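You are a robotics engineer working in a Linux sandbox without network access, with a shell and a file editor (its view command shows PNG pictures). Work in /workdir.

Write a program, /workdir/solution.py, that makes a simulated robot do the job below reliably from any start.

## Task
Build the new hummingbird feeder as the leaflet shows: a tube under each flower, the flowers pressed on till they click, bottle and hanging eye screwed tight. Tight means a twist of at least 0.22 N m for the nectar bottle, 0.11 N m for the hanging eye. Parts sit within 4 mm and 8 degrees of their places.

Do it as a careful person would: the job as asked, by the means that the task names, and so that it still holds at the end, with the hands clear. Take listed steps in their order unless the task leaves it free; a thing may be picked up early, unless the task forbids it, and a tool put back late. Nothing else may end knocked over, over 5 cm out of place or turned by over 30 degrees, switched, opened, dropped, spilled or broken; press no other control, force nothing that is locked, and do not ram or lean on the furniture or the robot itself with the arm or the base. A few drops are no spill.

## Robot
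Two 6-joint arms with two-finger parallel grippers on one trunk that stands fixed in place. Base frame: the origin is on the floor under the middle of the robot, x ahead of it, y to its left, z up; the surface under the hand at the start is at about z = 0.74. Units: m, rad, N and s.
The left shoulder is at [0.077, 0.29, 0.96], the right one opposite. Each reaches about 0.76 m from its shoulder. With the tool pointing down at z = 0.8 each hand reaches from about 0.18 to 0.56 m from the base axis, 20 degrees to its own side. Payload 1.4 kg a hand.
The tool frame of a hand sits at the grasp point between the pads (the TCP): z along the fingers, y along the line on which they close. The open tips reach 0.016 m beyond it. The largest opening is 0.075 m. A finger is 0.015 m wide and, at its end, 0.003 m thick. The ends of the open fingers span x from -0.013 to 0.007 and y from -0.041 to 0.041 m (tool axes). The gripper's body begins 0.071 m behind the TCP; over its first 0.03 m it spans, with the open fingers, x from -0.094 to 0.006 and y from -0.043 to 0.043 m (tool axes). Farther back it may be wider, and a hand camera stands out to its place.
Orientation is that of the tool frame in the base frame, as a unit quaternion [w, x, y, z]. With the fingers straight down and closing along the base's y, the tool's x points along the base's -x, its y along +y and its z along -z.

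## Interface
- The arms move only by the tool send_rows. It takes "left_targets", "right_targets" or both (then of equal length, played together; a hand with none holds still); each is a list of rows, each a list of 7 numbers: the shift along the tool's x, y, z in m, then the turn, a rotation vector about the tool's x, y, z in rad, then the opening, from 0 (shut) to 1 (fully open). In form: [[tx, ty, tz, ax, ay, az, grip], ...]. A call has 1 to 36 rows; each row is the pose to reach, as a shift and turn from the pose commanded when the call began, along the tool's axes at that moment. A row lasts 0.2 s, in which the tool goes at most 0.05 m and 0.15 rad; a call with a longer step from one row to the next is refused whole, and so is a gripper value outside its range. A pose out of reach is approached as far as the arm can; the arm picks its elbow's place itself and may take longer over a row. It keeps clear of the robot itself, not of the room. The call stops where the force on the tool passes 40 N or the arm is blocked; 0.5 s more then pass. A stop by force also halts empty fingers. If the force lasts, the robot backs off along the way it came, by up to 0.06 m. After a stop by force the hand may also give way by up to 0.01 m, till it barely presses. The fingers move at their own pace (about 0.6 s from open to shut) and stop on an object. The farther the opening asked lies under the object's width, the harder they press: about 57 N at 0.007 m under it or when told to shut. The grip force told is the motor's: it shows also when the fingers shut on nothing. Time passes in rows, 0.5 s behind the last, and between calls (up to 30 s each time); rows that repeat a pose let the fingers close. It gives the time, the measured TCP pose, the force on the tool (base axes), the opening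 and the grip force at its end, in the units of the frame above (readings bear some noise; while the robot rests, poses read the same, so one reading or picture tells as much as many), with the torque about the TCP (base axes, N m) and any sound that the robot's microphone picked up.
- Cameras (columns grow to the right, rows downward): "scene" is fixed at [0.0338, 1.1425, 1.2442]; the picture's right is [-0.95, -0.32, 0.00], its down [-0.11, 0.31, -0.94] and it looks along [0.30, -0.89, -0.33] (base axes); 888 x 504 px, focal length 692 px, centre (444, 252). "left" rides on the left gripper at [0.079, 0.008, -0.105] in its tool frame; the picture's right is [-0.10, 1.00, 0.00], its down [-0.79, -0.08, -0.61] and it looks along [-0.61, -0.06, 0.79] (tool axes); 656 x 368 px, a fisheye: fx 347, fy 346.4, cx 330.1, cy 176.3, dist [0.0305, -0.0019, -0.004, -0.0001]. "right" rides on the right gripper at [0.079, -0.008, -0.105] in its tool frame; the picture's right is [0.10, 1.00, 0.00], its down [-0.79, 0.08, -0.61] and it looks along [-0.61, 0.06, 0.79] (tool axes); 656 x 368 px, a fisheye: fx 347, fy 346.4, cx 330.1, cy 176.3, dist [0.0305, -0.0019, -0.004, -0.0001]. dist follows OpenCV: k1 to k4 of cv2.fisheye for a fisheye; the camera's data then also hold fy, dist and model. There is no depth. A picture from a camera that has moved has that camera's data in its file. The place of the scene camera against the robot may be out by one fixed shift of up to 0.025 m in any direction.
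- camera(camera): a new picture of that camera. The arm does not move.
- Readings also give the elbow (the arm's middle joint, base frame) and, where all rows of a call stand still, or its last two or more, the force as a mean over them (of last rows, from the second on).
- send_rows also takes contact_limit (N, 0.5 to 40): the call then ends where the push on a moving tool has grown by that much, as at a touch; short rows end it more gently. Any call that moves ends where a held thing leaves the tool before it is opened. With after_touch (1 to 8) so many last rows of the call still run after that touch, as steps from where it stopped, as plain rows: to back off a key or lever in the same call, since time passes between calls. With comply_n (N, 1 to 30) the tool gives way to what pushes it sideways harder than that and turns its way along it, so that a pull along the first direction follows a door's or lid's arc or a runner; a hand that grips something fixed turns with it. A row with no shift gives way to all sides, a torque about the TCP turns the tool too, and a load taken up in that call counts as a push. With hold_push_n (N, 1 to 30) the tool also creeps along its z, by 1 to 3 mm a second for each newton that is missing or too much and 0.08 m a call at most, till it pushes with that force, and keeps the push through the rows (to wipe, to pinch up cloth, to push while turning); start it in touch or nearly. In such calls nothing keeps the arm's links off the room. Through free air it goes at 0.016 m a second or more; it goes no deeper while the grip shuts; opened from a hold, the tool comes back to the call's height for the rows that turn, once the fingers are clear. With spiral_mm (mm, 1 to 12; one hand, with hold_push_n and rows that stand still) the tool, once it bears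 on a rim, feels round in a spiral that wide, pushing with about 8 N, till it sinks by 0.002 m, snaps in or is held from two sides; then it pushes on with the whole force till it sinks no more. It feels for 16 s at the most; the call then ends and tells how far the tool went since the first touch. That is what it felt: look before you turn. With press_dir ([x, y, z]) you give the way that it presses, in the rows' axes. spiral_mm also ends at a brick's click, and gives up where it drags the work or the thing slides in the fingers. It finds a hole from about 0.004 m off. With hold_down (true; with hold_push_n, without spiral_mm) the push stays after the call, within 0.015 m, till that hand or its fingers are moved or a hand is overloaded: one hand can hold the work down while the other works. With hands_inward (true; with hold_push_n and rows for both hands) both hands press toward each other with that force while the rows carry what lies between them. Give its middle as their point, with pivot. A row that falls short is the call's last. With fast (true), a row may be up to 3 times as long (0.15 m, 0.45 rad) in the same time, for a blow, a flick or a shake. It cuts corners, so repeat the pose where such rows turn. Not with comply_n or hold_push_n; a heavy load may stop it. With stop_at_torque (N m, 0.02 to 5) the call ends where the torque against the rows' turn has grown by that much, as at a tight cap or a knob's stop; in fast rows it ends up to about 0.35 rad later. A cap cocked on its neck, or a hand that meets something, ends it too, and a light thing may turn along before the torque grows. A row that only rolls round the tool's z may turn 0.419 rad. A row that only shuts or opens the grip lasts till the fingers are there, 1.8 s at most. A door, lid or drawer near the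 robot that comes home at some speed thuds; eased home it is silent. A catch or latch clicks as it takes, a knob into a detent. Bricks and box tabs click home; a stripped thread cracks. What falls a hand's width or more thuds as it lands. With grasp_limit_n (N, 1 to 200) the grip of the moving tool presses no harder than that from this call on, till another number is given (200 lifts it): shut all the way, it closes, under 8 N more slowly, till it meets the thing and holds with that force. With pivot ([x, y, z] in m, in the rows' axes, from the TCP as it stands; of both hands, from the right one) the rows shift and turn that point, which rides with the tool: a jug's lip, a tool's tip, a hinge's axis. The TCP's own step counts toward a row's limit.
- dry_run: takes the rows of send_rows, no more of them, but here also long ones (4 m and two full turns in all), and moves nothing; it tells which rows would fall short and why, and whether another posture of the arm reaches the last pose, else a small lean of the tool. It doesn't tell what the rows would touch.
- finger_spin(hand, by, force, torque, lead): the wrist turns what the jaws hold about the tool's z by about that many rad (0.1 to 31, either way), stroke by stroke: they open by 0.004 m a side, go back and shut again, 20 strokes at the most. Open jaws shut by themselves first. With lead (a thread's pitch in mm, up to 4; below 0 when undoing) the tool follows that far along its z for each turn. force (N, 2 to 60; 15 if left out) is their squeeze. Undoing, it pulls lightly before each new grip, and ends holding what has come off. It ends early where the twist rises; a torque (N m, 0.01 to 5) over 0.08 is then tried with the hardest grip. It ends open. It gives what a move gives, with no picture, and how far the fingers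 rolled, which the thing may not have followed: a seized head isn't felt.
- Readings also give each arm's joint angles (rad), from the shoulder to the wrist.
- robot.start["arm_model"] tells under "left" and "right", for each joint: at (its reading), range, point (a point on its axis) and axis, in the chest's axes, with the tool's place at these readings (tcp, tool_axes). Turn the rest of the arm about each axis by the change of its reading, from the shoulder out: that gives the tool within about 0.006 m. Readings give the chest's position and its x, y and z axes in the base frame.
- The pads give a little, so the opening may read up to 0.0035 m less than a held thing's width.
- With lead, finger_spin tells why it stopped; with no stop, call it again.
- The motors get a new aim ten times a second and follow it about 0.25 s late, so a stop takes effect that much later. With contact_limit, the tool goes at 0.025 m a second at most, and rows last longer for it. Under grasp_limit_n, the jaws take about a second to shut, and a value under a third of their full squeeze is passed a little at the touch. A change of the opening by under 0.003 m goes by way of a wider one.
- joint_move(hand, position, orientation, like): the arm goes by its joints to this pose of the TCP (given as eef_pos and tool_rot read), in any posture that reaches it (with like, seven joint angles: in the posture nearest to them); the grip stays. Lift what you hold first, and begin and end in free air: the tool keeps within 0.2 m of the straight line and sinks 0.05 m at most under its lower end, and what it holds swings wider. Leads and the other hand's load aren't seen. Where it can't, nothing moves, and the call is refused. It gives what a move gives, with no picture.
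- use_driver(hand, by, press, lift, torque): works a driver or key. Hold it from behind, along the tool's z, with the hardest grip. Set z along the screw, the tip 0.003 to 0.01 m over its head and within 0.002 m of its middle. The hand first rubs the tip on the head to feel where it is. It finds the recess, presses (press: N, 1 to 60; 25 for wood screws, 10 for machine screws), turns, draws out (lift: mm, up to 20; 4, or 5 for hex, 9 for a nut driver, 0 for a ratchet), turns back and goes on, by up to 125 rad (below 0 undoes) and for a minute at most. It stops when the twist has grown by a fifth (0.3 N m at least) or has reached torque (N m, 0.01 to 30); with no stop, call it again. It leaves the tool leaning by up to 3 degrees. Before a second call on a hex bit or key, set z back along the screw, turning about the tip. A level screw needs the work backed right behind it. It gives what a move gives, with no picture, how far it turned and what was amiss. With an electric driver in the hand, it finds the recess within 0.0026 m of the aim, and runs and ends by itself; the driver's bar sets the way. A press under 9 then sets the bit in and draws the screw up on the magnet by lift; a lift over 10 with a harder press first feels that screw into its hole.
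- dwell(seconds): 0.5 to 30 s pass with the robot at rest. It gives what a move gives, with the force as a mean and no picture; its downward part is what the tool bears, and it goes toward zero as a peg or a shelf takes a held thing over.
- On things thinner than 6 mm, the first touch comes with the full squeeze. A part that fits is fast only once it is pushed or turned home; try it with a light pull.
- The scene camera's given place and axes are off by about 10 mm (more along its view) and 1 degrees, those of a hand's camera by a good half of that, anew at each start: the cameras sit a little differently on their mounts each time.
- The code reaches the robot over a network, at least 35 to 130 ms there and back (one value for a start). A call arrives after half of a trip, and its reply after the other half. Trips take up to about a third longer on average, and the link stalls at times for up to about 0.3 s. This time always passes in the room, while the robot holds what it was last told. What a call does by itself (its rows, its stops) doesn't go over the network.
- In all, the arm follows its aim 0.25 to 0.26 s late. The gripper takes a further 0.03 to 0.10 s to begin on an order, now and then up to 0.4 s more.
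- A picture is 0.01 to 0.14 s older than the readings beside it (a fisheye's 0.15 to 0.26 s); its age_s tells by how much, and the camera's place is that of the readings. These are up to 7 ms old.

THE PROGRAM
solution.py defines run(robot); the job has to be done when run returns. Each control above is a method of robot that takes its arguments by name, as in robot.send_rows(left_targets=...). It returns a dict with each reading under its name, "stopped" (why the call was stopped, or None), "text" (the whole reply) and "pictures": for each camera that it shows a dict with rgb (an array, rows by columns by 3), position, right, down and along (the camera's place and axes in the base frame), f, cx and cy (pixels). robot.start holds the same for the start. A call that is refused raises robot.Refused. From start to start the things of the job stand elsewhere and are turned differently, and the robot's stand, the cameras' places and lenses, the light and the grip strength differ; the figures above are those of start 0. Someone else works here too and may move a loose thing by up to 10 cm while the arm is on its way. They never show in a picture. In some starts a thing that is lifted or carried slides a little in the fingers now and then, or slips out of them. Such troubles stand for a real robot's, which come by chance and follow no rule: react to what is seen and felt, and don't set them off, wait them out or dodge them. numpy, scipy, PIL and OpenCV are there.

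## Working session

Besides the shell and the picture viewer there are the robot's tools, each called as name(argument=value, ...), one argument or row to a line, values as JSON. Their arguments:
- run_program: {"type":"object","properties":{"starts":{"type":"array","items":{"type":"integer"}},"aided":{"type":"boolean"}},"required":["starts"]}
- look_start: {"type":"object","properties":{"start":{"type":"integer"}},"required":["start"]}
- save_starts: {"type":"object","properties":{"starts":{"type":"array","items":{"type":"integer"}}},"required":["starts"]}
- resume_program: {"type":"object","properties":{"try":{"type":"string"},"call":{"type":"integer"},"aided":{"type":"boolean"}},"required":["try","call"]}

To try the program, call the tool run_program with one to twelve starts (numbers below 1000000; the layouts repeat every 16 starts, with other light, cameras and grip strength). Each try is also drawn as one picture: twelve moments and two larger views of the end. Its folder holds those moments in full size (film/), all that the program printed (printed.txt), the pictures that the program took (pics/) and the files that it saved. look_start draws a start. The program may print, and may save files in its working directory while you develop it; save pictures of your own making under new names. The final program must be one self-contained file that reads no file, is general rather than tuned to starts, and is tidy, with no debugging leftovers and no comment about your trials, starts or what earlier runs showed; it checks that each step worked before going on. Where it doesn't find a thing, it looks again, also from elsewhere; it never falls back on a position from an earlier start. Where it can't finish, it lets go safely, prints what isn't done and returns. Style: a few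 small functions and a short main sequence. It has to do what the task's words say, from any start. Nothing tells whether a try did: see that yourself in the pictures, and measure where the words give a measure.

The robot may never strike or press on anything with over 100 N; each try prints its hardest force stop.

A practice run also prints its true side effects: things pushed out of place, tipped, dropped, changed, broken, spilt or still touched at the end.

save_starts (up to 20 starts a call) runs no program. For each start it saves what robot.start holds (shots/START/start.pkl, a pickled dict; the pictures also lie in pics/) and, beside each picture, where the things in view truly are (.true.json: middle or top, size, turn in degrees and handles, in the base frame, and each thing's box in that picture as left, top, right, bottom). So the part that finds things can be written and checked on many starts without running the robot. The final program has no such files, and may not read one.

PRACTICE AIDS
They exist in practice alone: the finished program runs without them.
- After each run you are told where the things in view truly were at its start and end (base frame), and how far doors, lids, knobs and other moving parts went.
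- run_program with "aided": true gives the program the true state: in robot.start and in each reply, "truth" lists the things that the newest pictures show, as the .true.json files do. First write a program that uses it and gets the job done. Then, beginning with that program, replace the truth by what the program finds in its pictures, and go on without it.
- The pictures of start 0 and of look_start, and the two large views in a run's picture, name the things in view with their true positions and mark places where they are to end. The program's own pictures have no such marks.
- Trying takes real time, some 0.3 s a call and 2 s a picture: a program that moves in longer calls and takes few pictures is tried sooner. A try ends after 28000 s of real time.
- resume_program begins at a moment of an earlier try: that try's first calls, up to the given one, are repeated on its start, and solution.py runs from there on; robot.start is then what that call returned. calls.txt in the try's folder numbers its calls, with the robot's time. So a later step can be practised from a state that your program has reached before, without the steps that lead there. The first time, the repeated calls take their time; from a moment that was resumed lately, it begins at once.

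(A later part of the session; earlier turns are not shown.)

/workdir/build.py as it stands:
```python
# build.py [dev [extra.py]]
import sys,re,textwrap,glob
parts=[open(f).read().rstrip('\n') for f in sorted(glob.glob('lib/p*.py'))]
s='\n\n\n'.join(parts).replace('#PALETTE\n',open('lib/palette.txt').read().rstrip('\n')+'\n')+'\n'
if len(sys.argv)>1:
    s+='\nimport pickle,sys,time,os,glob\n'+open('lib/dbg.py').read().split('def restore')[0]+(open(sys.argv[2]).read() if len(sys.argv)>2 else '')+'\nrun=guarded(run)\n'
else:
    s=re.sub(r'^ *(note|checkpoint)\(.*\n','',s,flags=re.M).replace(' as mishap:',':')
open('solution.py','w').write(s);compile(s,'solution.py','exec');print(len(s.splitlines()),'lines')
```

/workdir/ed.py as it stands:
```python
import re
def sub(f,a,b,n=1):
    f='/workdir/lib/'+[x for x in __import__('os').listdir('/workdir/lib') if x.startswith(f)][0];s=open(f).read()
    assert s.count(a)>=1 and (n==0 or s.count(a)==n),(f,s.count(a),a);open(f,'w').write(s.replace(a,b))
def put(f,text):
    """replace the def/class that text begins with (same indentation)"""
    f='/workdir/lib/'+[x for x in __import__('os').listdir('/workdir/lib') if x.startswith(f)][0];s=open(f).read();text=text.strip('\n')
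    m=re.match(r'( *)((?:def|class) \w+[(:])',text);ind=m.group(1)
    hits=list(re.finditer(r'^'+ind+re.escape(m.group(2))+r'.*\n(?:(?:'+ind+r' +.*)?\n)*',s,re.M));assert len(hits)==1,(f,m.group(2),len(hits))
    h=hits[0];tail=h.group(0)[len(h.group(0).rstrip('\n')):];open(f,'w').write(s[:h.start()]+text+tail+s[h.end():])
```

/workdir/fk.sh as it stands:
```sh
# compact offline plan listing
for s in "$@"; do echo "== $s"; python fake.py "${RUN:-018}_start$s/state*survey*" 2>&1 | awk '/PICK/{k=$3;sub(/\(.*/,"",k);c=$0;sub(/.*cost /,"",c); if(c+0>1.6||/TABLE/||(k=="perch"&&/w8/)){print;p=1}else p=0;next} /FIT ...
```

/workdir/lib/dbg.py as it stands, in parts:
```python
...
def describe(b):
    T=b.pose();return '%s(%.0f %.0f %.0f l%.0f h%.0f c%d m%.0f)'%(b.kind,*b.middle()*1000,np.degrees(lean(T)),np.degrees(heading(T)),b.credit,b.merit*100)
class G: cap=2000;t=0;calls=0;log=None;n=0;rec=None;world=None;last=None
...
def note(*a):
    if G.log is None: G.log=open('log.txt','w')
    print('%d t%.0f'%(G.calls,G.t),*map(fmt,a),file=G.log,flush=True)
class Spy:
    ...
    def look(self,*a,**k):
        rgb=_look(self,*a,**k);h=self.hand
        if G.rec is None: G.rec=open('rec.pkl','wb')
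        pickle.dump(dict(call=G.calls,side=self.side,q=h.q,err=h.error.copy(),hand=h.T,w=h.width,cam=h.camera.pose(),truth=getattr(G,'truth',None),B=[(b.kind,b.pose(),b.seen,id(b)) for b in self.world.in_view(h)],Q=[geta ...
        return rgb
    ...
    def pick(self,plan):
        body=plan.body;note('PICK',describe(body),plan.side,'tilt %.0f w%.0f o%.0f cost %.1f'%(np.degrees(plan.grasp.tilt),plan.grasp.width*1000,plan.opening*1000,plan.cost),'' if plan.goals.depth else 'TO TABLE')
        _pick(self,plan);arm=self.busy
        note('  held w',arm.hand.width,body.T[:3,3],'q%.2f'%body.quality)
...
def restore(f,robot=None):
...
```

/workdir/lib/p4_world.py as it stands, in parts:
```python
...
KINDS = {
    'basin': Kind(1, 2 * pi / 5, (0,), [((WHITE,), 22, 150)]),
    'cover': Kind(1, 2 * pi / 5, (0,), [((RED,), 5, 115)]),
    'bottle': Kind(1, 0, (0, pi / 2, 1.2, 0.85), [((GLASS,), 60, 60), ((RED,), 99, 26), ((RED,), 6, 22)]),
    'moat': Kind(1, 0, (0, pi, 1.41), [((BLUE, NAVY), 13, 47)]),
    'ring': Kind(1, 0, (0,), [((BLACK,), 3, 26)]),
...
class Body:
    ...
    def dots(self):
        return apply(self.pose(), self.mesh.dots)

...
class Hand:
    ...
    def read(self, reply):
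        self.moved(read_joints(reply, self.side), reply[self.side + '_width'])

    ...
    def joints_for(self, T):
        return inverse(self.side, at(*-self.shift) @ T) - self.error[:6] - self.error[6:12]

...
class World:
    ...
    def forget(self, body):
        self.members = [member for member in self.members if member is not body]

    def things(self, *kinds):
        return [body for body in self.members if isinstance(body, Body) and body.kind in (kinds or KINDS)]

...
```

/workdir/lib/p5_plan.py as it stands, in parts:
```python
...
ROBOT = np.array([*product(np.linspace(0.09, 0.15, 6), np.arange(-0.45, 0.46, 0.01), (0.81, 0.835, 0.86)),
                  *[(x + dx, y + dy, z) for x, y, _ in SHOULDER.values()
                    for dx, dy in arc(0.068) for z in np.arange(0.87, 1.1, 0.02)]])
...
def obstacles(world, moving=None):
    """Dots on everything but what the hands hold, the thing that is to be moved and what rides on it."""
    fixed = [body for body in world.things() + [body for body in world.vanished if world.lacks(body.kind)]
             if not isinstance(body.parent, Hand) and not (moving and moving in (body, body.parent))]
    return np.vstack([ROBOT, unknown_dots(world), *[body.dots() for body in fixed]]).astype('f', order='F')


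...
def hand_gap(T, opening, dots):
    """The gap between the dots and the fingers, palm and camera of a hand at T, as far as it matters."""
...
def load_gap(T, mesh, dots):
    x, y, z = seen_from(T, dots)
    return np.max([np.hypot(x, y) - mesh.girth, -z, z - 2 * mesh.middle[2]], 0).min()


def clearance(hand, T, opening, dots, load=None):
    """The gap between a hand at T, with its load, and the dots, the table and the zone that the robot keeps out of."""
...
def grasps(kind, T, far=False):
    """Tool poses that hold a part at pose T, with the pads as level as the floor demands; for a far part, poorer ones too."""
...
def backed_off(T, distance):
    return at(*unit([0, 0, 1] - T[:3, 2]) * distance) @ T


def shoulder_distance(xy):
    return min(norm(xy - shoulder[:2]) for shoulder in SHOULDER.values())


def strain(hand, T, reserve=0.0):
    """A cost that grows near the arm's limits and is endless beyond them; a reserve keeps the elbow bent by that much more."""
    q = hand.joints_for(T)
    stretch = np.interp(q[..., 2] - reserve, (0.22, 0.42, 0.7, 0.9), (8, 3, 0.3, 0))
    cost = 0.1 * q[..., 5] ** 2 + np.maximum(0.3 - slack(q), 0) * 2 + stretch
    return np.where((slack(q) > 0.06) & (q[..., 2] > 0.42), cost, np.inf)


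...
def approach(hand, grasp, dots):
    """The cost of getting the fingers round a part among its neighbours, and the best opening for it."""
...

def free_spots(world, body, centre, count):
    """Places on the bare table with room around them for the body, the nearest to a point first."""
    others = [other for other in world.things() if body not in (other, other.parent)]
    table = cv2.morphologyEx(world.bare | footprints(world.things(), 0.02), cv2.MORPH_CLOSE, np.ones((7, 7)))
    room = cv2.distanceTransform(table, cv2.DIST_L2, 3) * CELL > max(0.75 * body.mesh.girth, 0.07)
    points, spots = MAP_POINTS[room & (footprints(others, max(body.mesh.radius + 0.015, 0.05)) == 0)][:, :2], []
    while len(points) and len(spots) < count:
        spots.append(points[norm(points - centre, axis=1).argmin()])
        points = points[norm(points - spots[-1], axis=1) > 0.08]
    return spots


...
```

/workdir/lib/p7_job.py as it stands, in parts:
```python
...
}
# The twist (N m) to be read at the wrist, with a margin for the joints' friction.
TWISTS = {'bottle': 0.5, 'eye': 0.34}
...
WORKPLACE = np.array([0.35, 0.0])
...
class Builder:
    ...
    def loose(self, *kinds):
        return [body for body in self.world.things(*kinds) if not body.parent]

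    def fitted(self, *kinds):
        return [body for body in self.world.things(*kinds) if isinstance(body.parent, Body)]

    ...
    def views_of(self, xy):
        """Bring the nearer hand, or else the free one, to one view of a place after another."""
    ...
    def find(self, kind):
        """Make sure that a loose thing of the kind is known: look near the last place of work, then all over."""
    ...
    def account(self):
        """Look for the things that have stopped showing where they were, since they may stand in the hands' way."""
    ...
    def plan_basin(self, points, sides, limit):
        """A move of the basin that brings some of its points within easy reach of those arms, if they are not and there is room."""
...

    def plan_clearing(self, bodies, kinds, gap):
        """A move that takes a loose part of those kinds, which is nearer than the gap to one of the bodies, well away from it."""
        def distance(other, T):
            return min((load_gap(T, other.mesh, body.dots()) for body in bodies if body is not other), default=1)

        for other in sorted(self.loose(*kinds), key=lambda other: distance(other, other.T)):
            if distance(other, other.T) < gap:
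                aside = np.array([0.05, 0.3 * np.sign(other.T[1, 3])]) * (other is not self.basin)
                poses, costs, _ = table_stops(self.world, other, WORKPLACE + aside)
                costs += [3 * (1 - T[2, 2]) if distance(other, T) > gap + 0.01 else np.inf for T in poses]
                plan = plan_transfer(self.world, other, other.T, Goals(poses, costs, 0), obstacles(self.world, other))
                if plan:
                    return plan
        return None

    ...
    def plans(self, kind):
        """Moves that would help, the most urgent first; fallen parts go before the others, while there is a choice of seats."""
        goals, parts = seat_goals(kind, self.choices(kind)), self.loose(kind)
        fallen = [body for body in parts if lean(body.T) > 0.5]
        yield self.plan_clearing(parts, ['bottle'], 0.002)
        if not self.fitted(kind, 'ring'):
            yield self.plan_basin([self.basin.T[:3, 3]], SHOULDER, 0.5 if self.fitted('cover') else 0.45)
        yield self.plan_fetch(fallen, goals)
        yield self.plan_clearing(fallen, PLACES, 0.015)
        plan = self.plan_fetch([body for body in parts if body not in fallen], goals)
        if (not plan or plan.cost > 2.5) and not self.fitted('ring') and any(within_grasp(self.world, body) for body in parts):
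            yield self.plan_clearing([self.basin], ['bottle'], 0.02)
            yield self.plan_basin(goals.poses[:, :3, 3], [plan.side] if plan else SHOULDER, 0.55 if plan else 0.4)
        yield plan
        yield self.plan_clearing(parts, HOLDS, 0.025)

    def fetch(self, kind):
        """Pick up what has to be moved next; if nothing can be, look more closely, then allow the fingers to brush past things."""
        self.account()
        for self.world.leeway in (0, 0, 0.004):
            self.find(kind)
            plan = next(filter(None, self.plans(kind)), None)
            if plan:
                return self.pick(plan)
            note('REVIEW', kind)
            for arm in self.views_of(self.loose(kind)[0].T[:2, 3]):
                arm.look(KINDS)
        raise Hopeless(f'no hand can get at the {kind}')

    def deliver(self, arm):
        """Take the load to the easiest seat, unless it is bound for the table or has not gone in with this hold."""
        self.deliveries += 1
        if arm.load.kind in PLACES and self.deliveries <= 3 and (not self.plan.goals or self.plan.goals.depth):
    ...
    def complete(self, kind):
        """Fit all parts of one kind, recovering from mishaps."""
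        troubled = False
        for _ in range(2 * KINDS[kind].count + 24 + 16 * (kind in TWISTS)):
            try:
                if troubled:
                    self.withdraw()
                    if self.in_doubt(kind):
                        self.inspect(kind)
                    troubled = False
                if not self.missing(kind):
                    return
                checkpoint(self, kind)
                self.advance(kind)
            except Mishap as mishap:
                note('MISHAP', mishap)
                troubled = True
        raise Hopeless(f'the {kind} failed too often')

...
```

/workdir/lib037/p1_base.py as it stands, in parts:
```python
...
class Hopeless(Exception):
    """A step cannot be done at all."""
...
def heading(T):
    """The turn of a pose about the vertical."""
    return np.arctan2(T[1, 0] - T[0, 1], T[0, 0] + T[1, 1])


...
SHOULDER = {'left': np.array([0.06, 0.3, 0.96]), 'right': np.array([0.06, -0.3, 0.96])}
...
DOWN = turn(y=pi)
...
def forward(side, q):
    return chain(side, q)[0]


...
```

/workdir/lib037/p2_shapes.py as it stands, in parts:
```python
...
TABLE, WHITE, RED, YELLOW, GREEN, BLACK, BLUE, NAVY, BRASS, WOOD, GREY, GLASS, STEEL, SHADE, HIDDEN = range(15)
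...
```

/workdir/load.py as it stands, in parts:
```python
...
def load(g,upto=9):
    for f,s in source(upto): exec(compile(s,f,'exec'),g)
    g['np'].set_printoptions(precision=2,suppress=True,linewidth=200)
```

```bash
cd /workdir && python - <<'E'
from ed import *
sub('p5','''def free_spots(world, body, centre, count):
    """Places on the bare table with room around them for the body, the nearest to a point first."""
    others = [other for other in world.things() if body not in (other, other.parent)]
''','''def free_spots(world, body, centre, count, gone=()):
    """Places on the bare table with room around them for the body, once some things are gone; the nearest to a point first."""
    others = [other for other in world.things() if body not in (other, other.parent) and other not in gone]
''')
sub('p7','''    def plan_clearing(self, bodies, kinds, gap):
        """A move that takes a loose part of those kinds, which is nearer than the gap to one of the bodies, well away from it."""
        def distance(other, T):
            return min((load_gap(T, other.mesh, body.dots()) for body in bodies if body is not other), default=1)
''','''    def plan_workplace(self, limit):
        """A move that brings a far basin within easy reach of both arms, or makes room for it there."""
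        basin, distance = self.basin, shoulder_distance(self.basin.T[:2, 3])
        plan = self.plan_basin([basin.T[:3, 3]], SHOULDER, limit)
        for xy in free_spots(self.world, basin, WORKPLACE, 1, self.loose(*UPPER_PARTS)) if distance > limit and not plan else ():
            if abs(xy[1]) < 0.17 and shoulder_distance(xy) < distance - 0.06:
                return self.plan_clearing([basin], UPPER_PARTS, 0.055, np.r_[xy - basin.T[:2, 3], 0])
        return plan

    def plan_clearing(self, bodies, kinds, gap, shift=0):
        """A move that takes a loose part of those kinds, which is nearer than the gap to one of the bodies, well away from it."""
        def distance(other, T):
            return min((load_gap(T, other.mesh, body.dots() + shift) for body in bodies if body is not other), default=1)
''')
sub('p7',"yield self.plan_basin([self.basin.T[:3, 3]], SHOULDER, 0.5 if self.fitted('cover') else 0.45)","yield self.plan_workplace(0.5 if self.fitted('cover') else 0.45)")
sub('p7',"# The twist (N m) to be read","UPPER_PARTS = ('ring', 'bottle', 'moat', 'eye')\n# The twist (N m) to be read")
sub('p7',"24 + 16 * (kind in TWISTS)","24 + 50 * (kind in TWISTS)")
E
cat > fa.sh <<'E'
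# all 16 layouts offline, only notable steps
f(){ for a in "$@"; do RUN=${a%:*} sh fk.sh ${a#*:}; done; }
f 035:80 037:81 037:98 037:99 037:116 037:85 037:86 037:87 037:115 > /tmp/a.txt &
f 035:88 035:89 035:90 037:107 035:92 037:93 037:94 037:95 035:83 035:91 > /tmp/b.txt; wait
cat /tmp/a.txt /tmp/b.txt | sed -E 's/^[0-9]+ t[0-9]+ //; s/ h-?[0-9]+ c[0-9] m[0-9]+//; s/ w[0-9]+ o[0-9]+//; s/ q5.*//; s/right/R/; s/left/L/; s/tilt /t/; s/TO TABLE//; s/PICK //; s/\.[0-9]([] ])/\1/g' | awk '/^(FIT|SET)/{printf " > %s",$0;next} /^END missing \{\}/{next} {printf "\n%s",$0}'
E
time sh fa.sh
```

```text
== 80
cover(693 160 751 l0) L t42 cost 2  > FIT [441 -64] L t42 r522 q3 1.71
HOPELESS tube no tube is to be seen
HOPELESS flower there is no seat for a flower
basin(441 -64 773 l0) R t7 cost 4  > SET [350 -60] lean 0 R t7 r376 q3 1.73
END missing {'tube': 1, 'flower': 1}
== 81
ACCOUNT bottle [553 -382] False
basin(505 -6 773 l0) L t21 cost 6  > SET [375 40] lean 0 L t21 r405 q3 1.86
basin(375 40 772 l0) L t7 cost 5  > SET [375 40] lean 0 L t7 r408 q3 1.57
== 98
tube(400 244 756 l0) L t35 cost 2  > FIT [550 -14] L t35 r578 q3 1.18
basin(500 -17 773 l0) L t21 cost 6  > SET [395 -15] lean 0 L t21 r457 q3 1.64
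flower(281 -346 749 l0) R t7 cost 2  > FIT [408 33] R t7 r481 q3 0.98
bottle(607 -94 766 l90) R t-14 cost 6  > SET [507 -210] lean 90 R t-14 r386 q3 1.01
== 99
bottle(372 23 806 l0) L t14 cost 0  > SET [530 415] lean 0 L t14 r481 q3 1.10
basin(532 75 773 l0) L t21 cost 6  > SET [400 50] lean 0 L t21 r419 q3 1.78
flower(693 88 749 l0) L t49 cost 5  > SET [450 510] lean 0 L t49 r431 q3 2.30
perch(423 -254 765 l0) L t53 cost 6  > FIT [422 151] L t53 r391 q3 1.65
basin(400 50 772 l0) L t7 cost 5  > SET [390 45] lean 0 L t7 r416 q3 1.49
eye(713 -247 760 l0) R t53 cost 2  > SET [500 -200] lean 0 R t53 r446 q3 1.99
== 116
tube(720 263 756 l0) L t42 cost 2  > FIT [496 -83] L t42 r575 q3 1.55
tube(655 -45 756 l0) R t42 cost 2  > FIT [508 -177] R t42 r459 q3 2.09
basin(487 -133 773 l0) R t7 cost 7  > SET [395 -110] lean 0 R t7 r384 q3 1.72
tube(716 123 756 l0) L t49 cost 7  > FIT [364 -70] L t49 r473 q3 2.23
flower(702 -282 749 l0) R t42 cost 1  > SET [450 -250] lean 0 R t42 r388 q3 2.42
flower(757 -450 749 l0) R t53 cost 14  > SET [450 -250] lean 0 R t53 r374 q3 2.64
moat(770 204 753 l0) L t54 cost 3  > SET [500 240] lean 0 L t54 r438 q3 2.45
== 85
moat(704 154 753 l0) L t49 cost 2  > SET [465 -25] lean 0 L t49 r513 q3 1.88
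== 86
cover(711 389 751 l0) L t42 cost 2  > SET [450 285] lean 0 L t42 r385 q3 2.47
basin(461 50 773 l0) L t7 cost 6  > SET [430 20] lean 0 L t7 r463 q3 1.25
bottle(604 -188 797 l44) R t21 cost 2  > SET [415 -345] lean 0 R t65 r351 q3 2.66
eye(297 -29 760 l0) R t28 cost 2  > FIT [430 20] R t28 r485 q3 1.24
== 87
HOPELESS tube no tube is to be seen
HOPELESS flower there is no seat for a flower
basin(477 -64 773 l0) R t7 cost 5  > SET [350 -60] lean 0 R t7 r377 q3 1.81
END missing {'tube': 1, 'flower': 1}
== 115
bottle(372 24 806 l0) L t14 cost 0  > SET [530 415] lean 0 L t14 r481 q3 1.11
basin(533 75 773 l0) L t21 cost 6  > SET [395 45] lean 0 L t21 r418 q3 1.79
flower(693 88 749 l0) L t52 cost 4  > SET [480 200] lean 0 L t51 r425 q3 2.32
basin(395 45 772 l0) L t7 cost 6  > SET [385 45] lean 0 L t7 r413 q3 1.54
eye(714 -248 759 l0) R t53 cost 2  > SET [500 -200] lean 0 R t53 r446 q3 1.99
== 88
REVIEW flower
REVIEW flower
flower(192 -22 749 l0) L t-21 cost 3  > FIT [356 85] L t-21 r367 q3 1.38
REVIEW flower
REVIEW flower
flower(206 -182 749 l0) R t-14 cost 3  > FIT [398 43] R t-14 r482 q3 1.25
== 89
perch(277 -292 765 l0) L t42 cost 3  > FIT [463 119] L t42 r441 q3 1.40
basin(436 20 773 l0) L t7 cost 5  > SET [350 0] lean 0 L t7 r416 q3 1.48
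== 90
cover(592 84 751 l0) L t42 cost 2  > FIT [476 -149] L t42 r607 q3 1.18
tube(655 -123 756 l0) R t42 cost 2  > FIT [526 -150] R t42 r486 q3 1.57
ring(692 356 743 l0) L t42 cost 2  > FIT [476 -149] L t42 r607 q3 1.17
moat(766 160 753 l0) L t56 cost 5  > SET [450 60] lean 0 L t56 r450 q3 1.88
== 107
flower(253 -61 749 l0) R t-7 cost 0  > SET [380 -300] lean 0 R t-7 r320 q3 1.75
tube(280 -57 746 l82) R t42 cost 3  > FIT [376 -135] R t-40 r360 q3 1.34
perch(295 -345 765 l0) R t0 cost 2  > FIT [432 -218] R t-0 r382 q3 1.79
basin(422 -115 773 l0) R t7 cost 0  > SET [360 -30] lean 0 R t7 r402 q3 1.57
bottle(345 -217 766 l89) L t-21 cost 3  > SET [365 -235] lean 0 L t68 r607 q3 1.58
SELF 11 travel set_down
SELF 4 move release
SELF 4 travel park
== 92
== 93
bottle(350 -360 806 l39) R t42 cost 0  > SET [510 -250] lean 0 R t3 r454 q3 0.97
== 94
ACCOUNT perch [304 -159] False
basin(536 24 773 l0) L t21 cost 7  > SET [425 25] lean 0 L t21 r454 q3 1.65
basin(425 25 772 l0) L t7 cost 5  > SET [370 -10] lean 0 L t7 r438 q3 1.44
== 95
basin(534 -17 773 l0) L t28 cost 7  > SET [495 80] lean 0 L t28 r483 q3 1.60
HOPELESS tube no tube is to be seen
HOPELESS flower there is no seat for a flower
perch(331 -238 765 l0) L t35 cost 3  > FIT [598 87] L t35 r575 q3 1.08
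basin(495 80 772 l0) L t14 cost 6  > SET [360 15] lean 0 L t14 r412 q3 1.64
moat(669 465 753 l0) L t42 cost 2  > FIT [360 15] L t42 r408 q3 2.06
END missing {'tube': 1, 'flower': 1}
== 83
bottle(372 24 806 l0) L t14 cost 0  > SET [530 415] lean 0 L t14 r481 q3 1.11
basin(532 75 773 l0) L t21 cost 6  > SET [390 45] lean 0 L t21 r414 q3 1.81
flower(693 88 749 l0) L t52 cost 5  > SET [480 200] lean 0 L t51 r425 q3 2.32
basin(390 45 772 l0) L t7 cost 6  > SET [380 45] lean 0 L t7 r409 q3 1.56
eye(713 -247 759 l0) R t53 cost 2  > SET [500 -200] lean 0 R t53 r446 q3 1.99
== 91
flower(252 -61 749 l0) R t-7 cost 0  > SET [380 -300] lean 0 R t-7 r320 q3 1.76
tube(279 -57 745 l81) R t42 cost 2  > FIT [387 -77] R t-39 r397 q3 1.34
bottle(345 -216 766 l89) R t21 cost 3  > SET [235 -130] lean 0 R t-68 r242 q3 2.11
real	2m17.398s
user	3m51.384s
sys	0m3.620s
```

```bash
cd /workdir && python - <<'E'
from ed import *
put('p7','''
    def fetch(self, kind):
        """Pick up what has to be moved next; if nothing can be, look more closely, then allow the fingers to brush past things."""
        self.account()
        self.find(kind)
        views = self.views_of(self.loose(kind)[0].T[:2, 3])
        for self.world.leeway in (0, 0, 0.003, 0.007):
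            plan = next(filter(None, self.plans(kind)), None)
            if plan:
                return self.pick(plan)
            note('REVIEW', kind)
            for arm in views:
                arm.look(KINDS)
            self.find(kind)
        raise Hopeless(f'no hand can get at the {kind}')
''')
E
cat > q1.py <<'E'
from load import *
load(globals());exec(open('lib/dbg.py').read());G.log=sys.stdout
for s in '035_start88','024_start56':
  b=restore(s+'/state*zsurvey*');w=b.world
  for t in w.things('tube'): w.forget(t)
  print([describe(x) for x in w.things() if x.T[0,3]<.3])
  for f in b.loose('flower'):
    if f.T[0,3]>.22: continue
    D=obstacles(w,f);O=np.vstack([x.dots() for x in w.things() if x is not f]).astype('f');out=[]
    for h in w.hands.values():
      for g in grasps('flower',f.T):
        if strain(h,g.T)<3:
            o=g.width+.013;out.append((clearance(h,g.T,o,D),h.side[0],np.degrees(g.tilt),np.degrees(heading(g.T@DOWN)),hand_gap(g.T,o,O),hand_gap(forward(h.side,h.joints_for(g.T)),o,ROBOT),min(clearance(h,backed_off(g.T,x),o,D) for x in (.02,.045)),approach(h,g,D)[0]))
    print(describe(f))
    for o in sorted(out)[::-1][:4]: print('  %.3f %s t%.0f y%.0f things %.3f robot %.3f way %.3f cost %.1f'%o)
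E
python q1.py
```

```text
['perch(270 -135 765 l0 h99 c2 m94)', 'perch(277 -180 765 l0 h99 c2 m94)', 'perch(284 -226 765 l0 h98 c2 m84)', 'perch(291 -271 765 l0 h98 c2 m94)', 'perch(297 -316 765 l0 h98 c2 m95)', 'rack(284 -226 749 l0 h8 c2 m93)', 'rack(271 296 749 l0 h-0 c2 m98)', 'flower(277 -381 749 l0 h94 c2 m96)', 'flower(206 -182 749 l0 h41 c2 m91)', 'flower(192 -22 749 l0 h86 c2 m96)']
flower(206 -182 749 l0 h41 c2 m91)
  0.001 l t42 y-157 things 0.003 robot 0.017 way 0.010 cost inf
  -0.001 r t-14 y5 things -0.001 robot 0.019 way 0.005 cost inf
  -0.003 l t49 y-157 things -0.003 robot 0.040 way 0.005 cost inf
  -0.003 r t-14 y-13 things -0.003 robot 0.017 way 0.004 cost inf
flower(192 -22 749 l0 h86 c2 m96)
  0.007 r t-21 y-4 things 0.007 robot 0.024 way 0.021 cost 0.7
  0.007 l t-21 y-4 things 0.007 robot 0.025 way 0.021 cost 0.7
  0.006 r t-21 y14 things 0.007 robot 0.022 way 0.024 cost 0.8
  0.006 l t-21 y14 things 0.007 robot 0.022 way 0.024 cost 0.9
['perch(270 -135 765 l0 h99 c2 m94)', 'perch(277 -181 765 l0 h99 c2 m92)', 'perch(284 -226 765 l0 h99 c2 m86)', 'perch(291 -272 765 l0 h99 c2 m96)', 'perch(298 -317 765 l0 h99 c2 m95)', 'rack(284 -227 749 l0 h9 c2 m95)', 'rack(270 296 749 l0 h0 c2 m94)', 'flower(278 -382 749 l0 h94 c2 m91)', 'flower(207 -183 749 l0 h113 c2 m91)', 'flower(192 -23 749 l0 h15 c2 m93)']
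flower(207 -183 749 l0 h113 c2 m91)
  0.000 l t42 y-157 things 0.003 robot 0.016 way 0.010 cost inf
  -0.000 r t-14 y5 things -0.000 robot 0.018 way 0.006 cost inf
  -0.003 l t49 y-157 things -0.003 robot 0.040 way 0.005 cost inf
  -0.003 r t-21 y5 things -0.003 robot 0.027 way 0.004 cost inf
flower(192 -23 749 l0 h15 c2 m93)
  0.006 r t-21 y-3 things 0.006 robot 0.024 way 0.021 cost 0.6
  0.006 l t-21 y-3 things 0.006 robot 0.025 way 0.021 cost 0.6
  0.005 l t-21 y15 things 0.007 robot 0.021 way 0.024 cost 1.0
  0.005 r t-21 y15 things 0.007 robot 0.021 way 0.024 cost 1.0
```

```bash
cd /workdir && sed -i 's/(0, 0, 0.003, 0.007)/(0, 0, 0.004, 0.007)/' lib/p7_job.py && RUN=035 sh fk.sh 88 | tail -3; python build.py dev; rm -rf lib038; cp -r lib lib038
```

```text
180 t16 PICK flower(206 -182 749 l0 h41 c2 m91) right tilt -14 w31 o44 cost 3.7 
186 t19 FIT [398.2 43.4] right tilt -14 r482 q3 1.25 q5 -0.3 q6 1.6
477 t22 END missing {}
2120 lines
```

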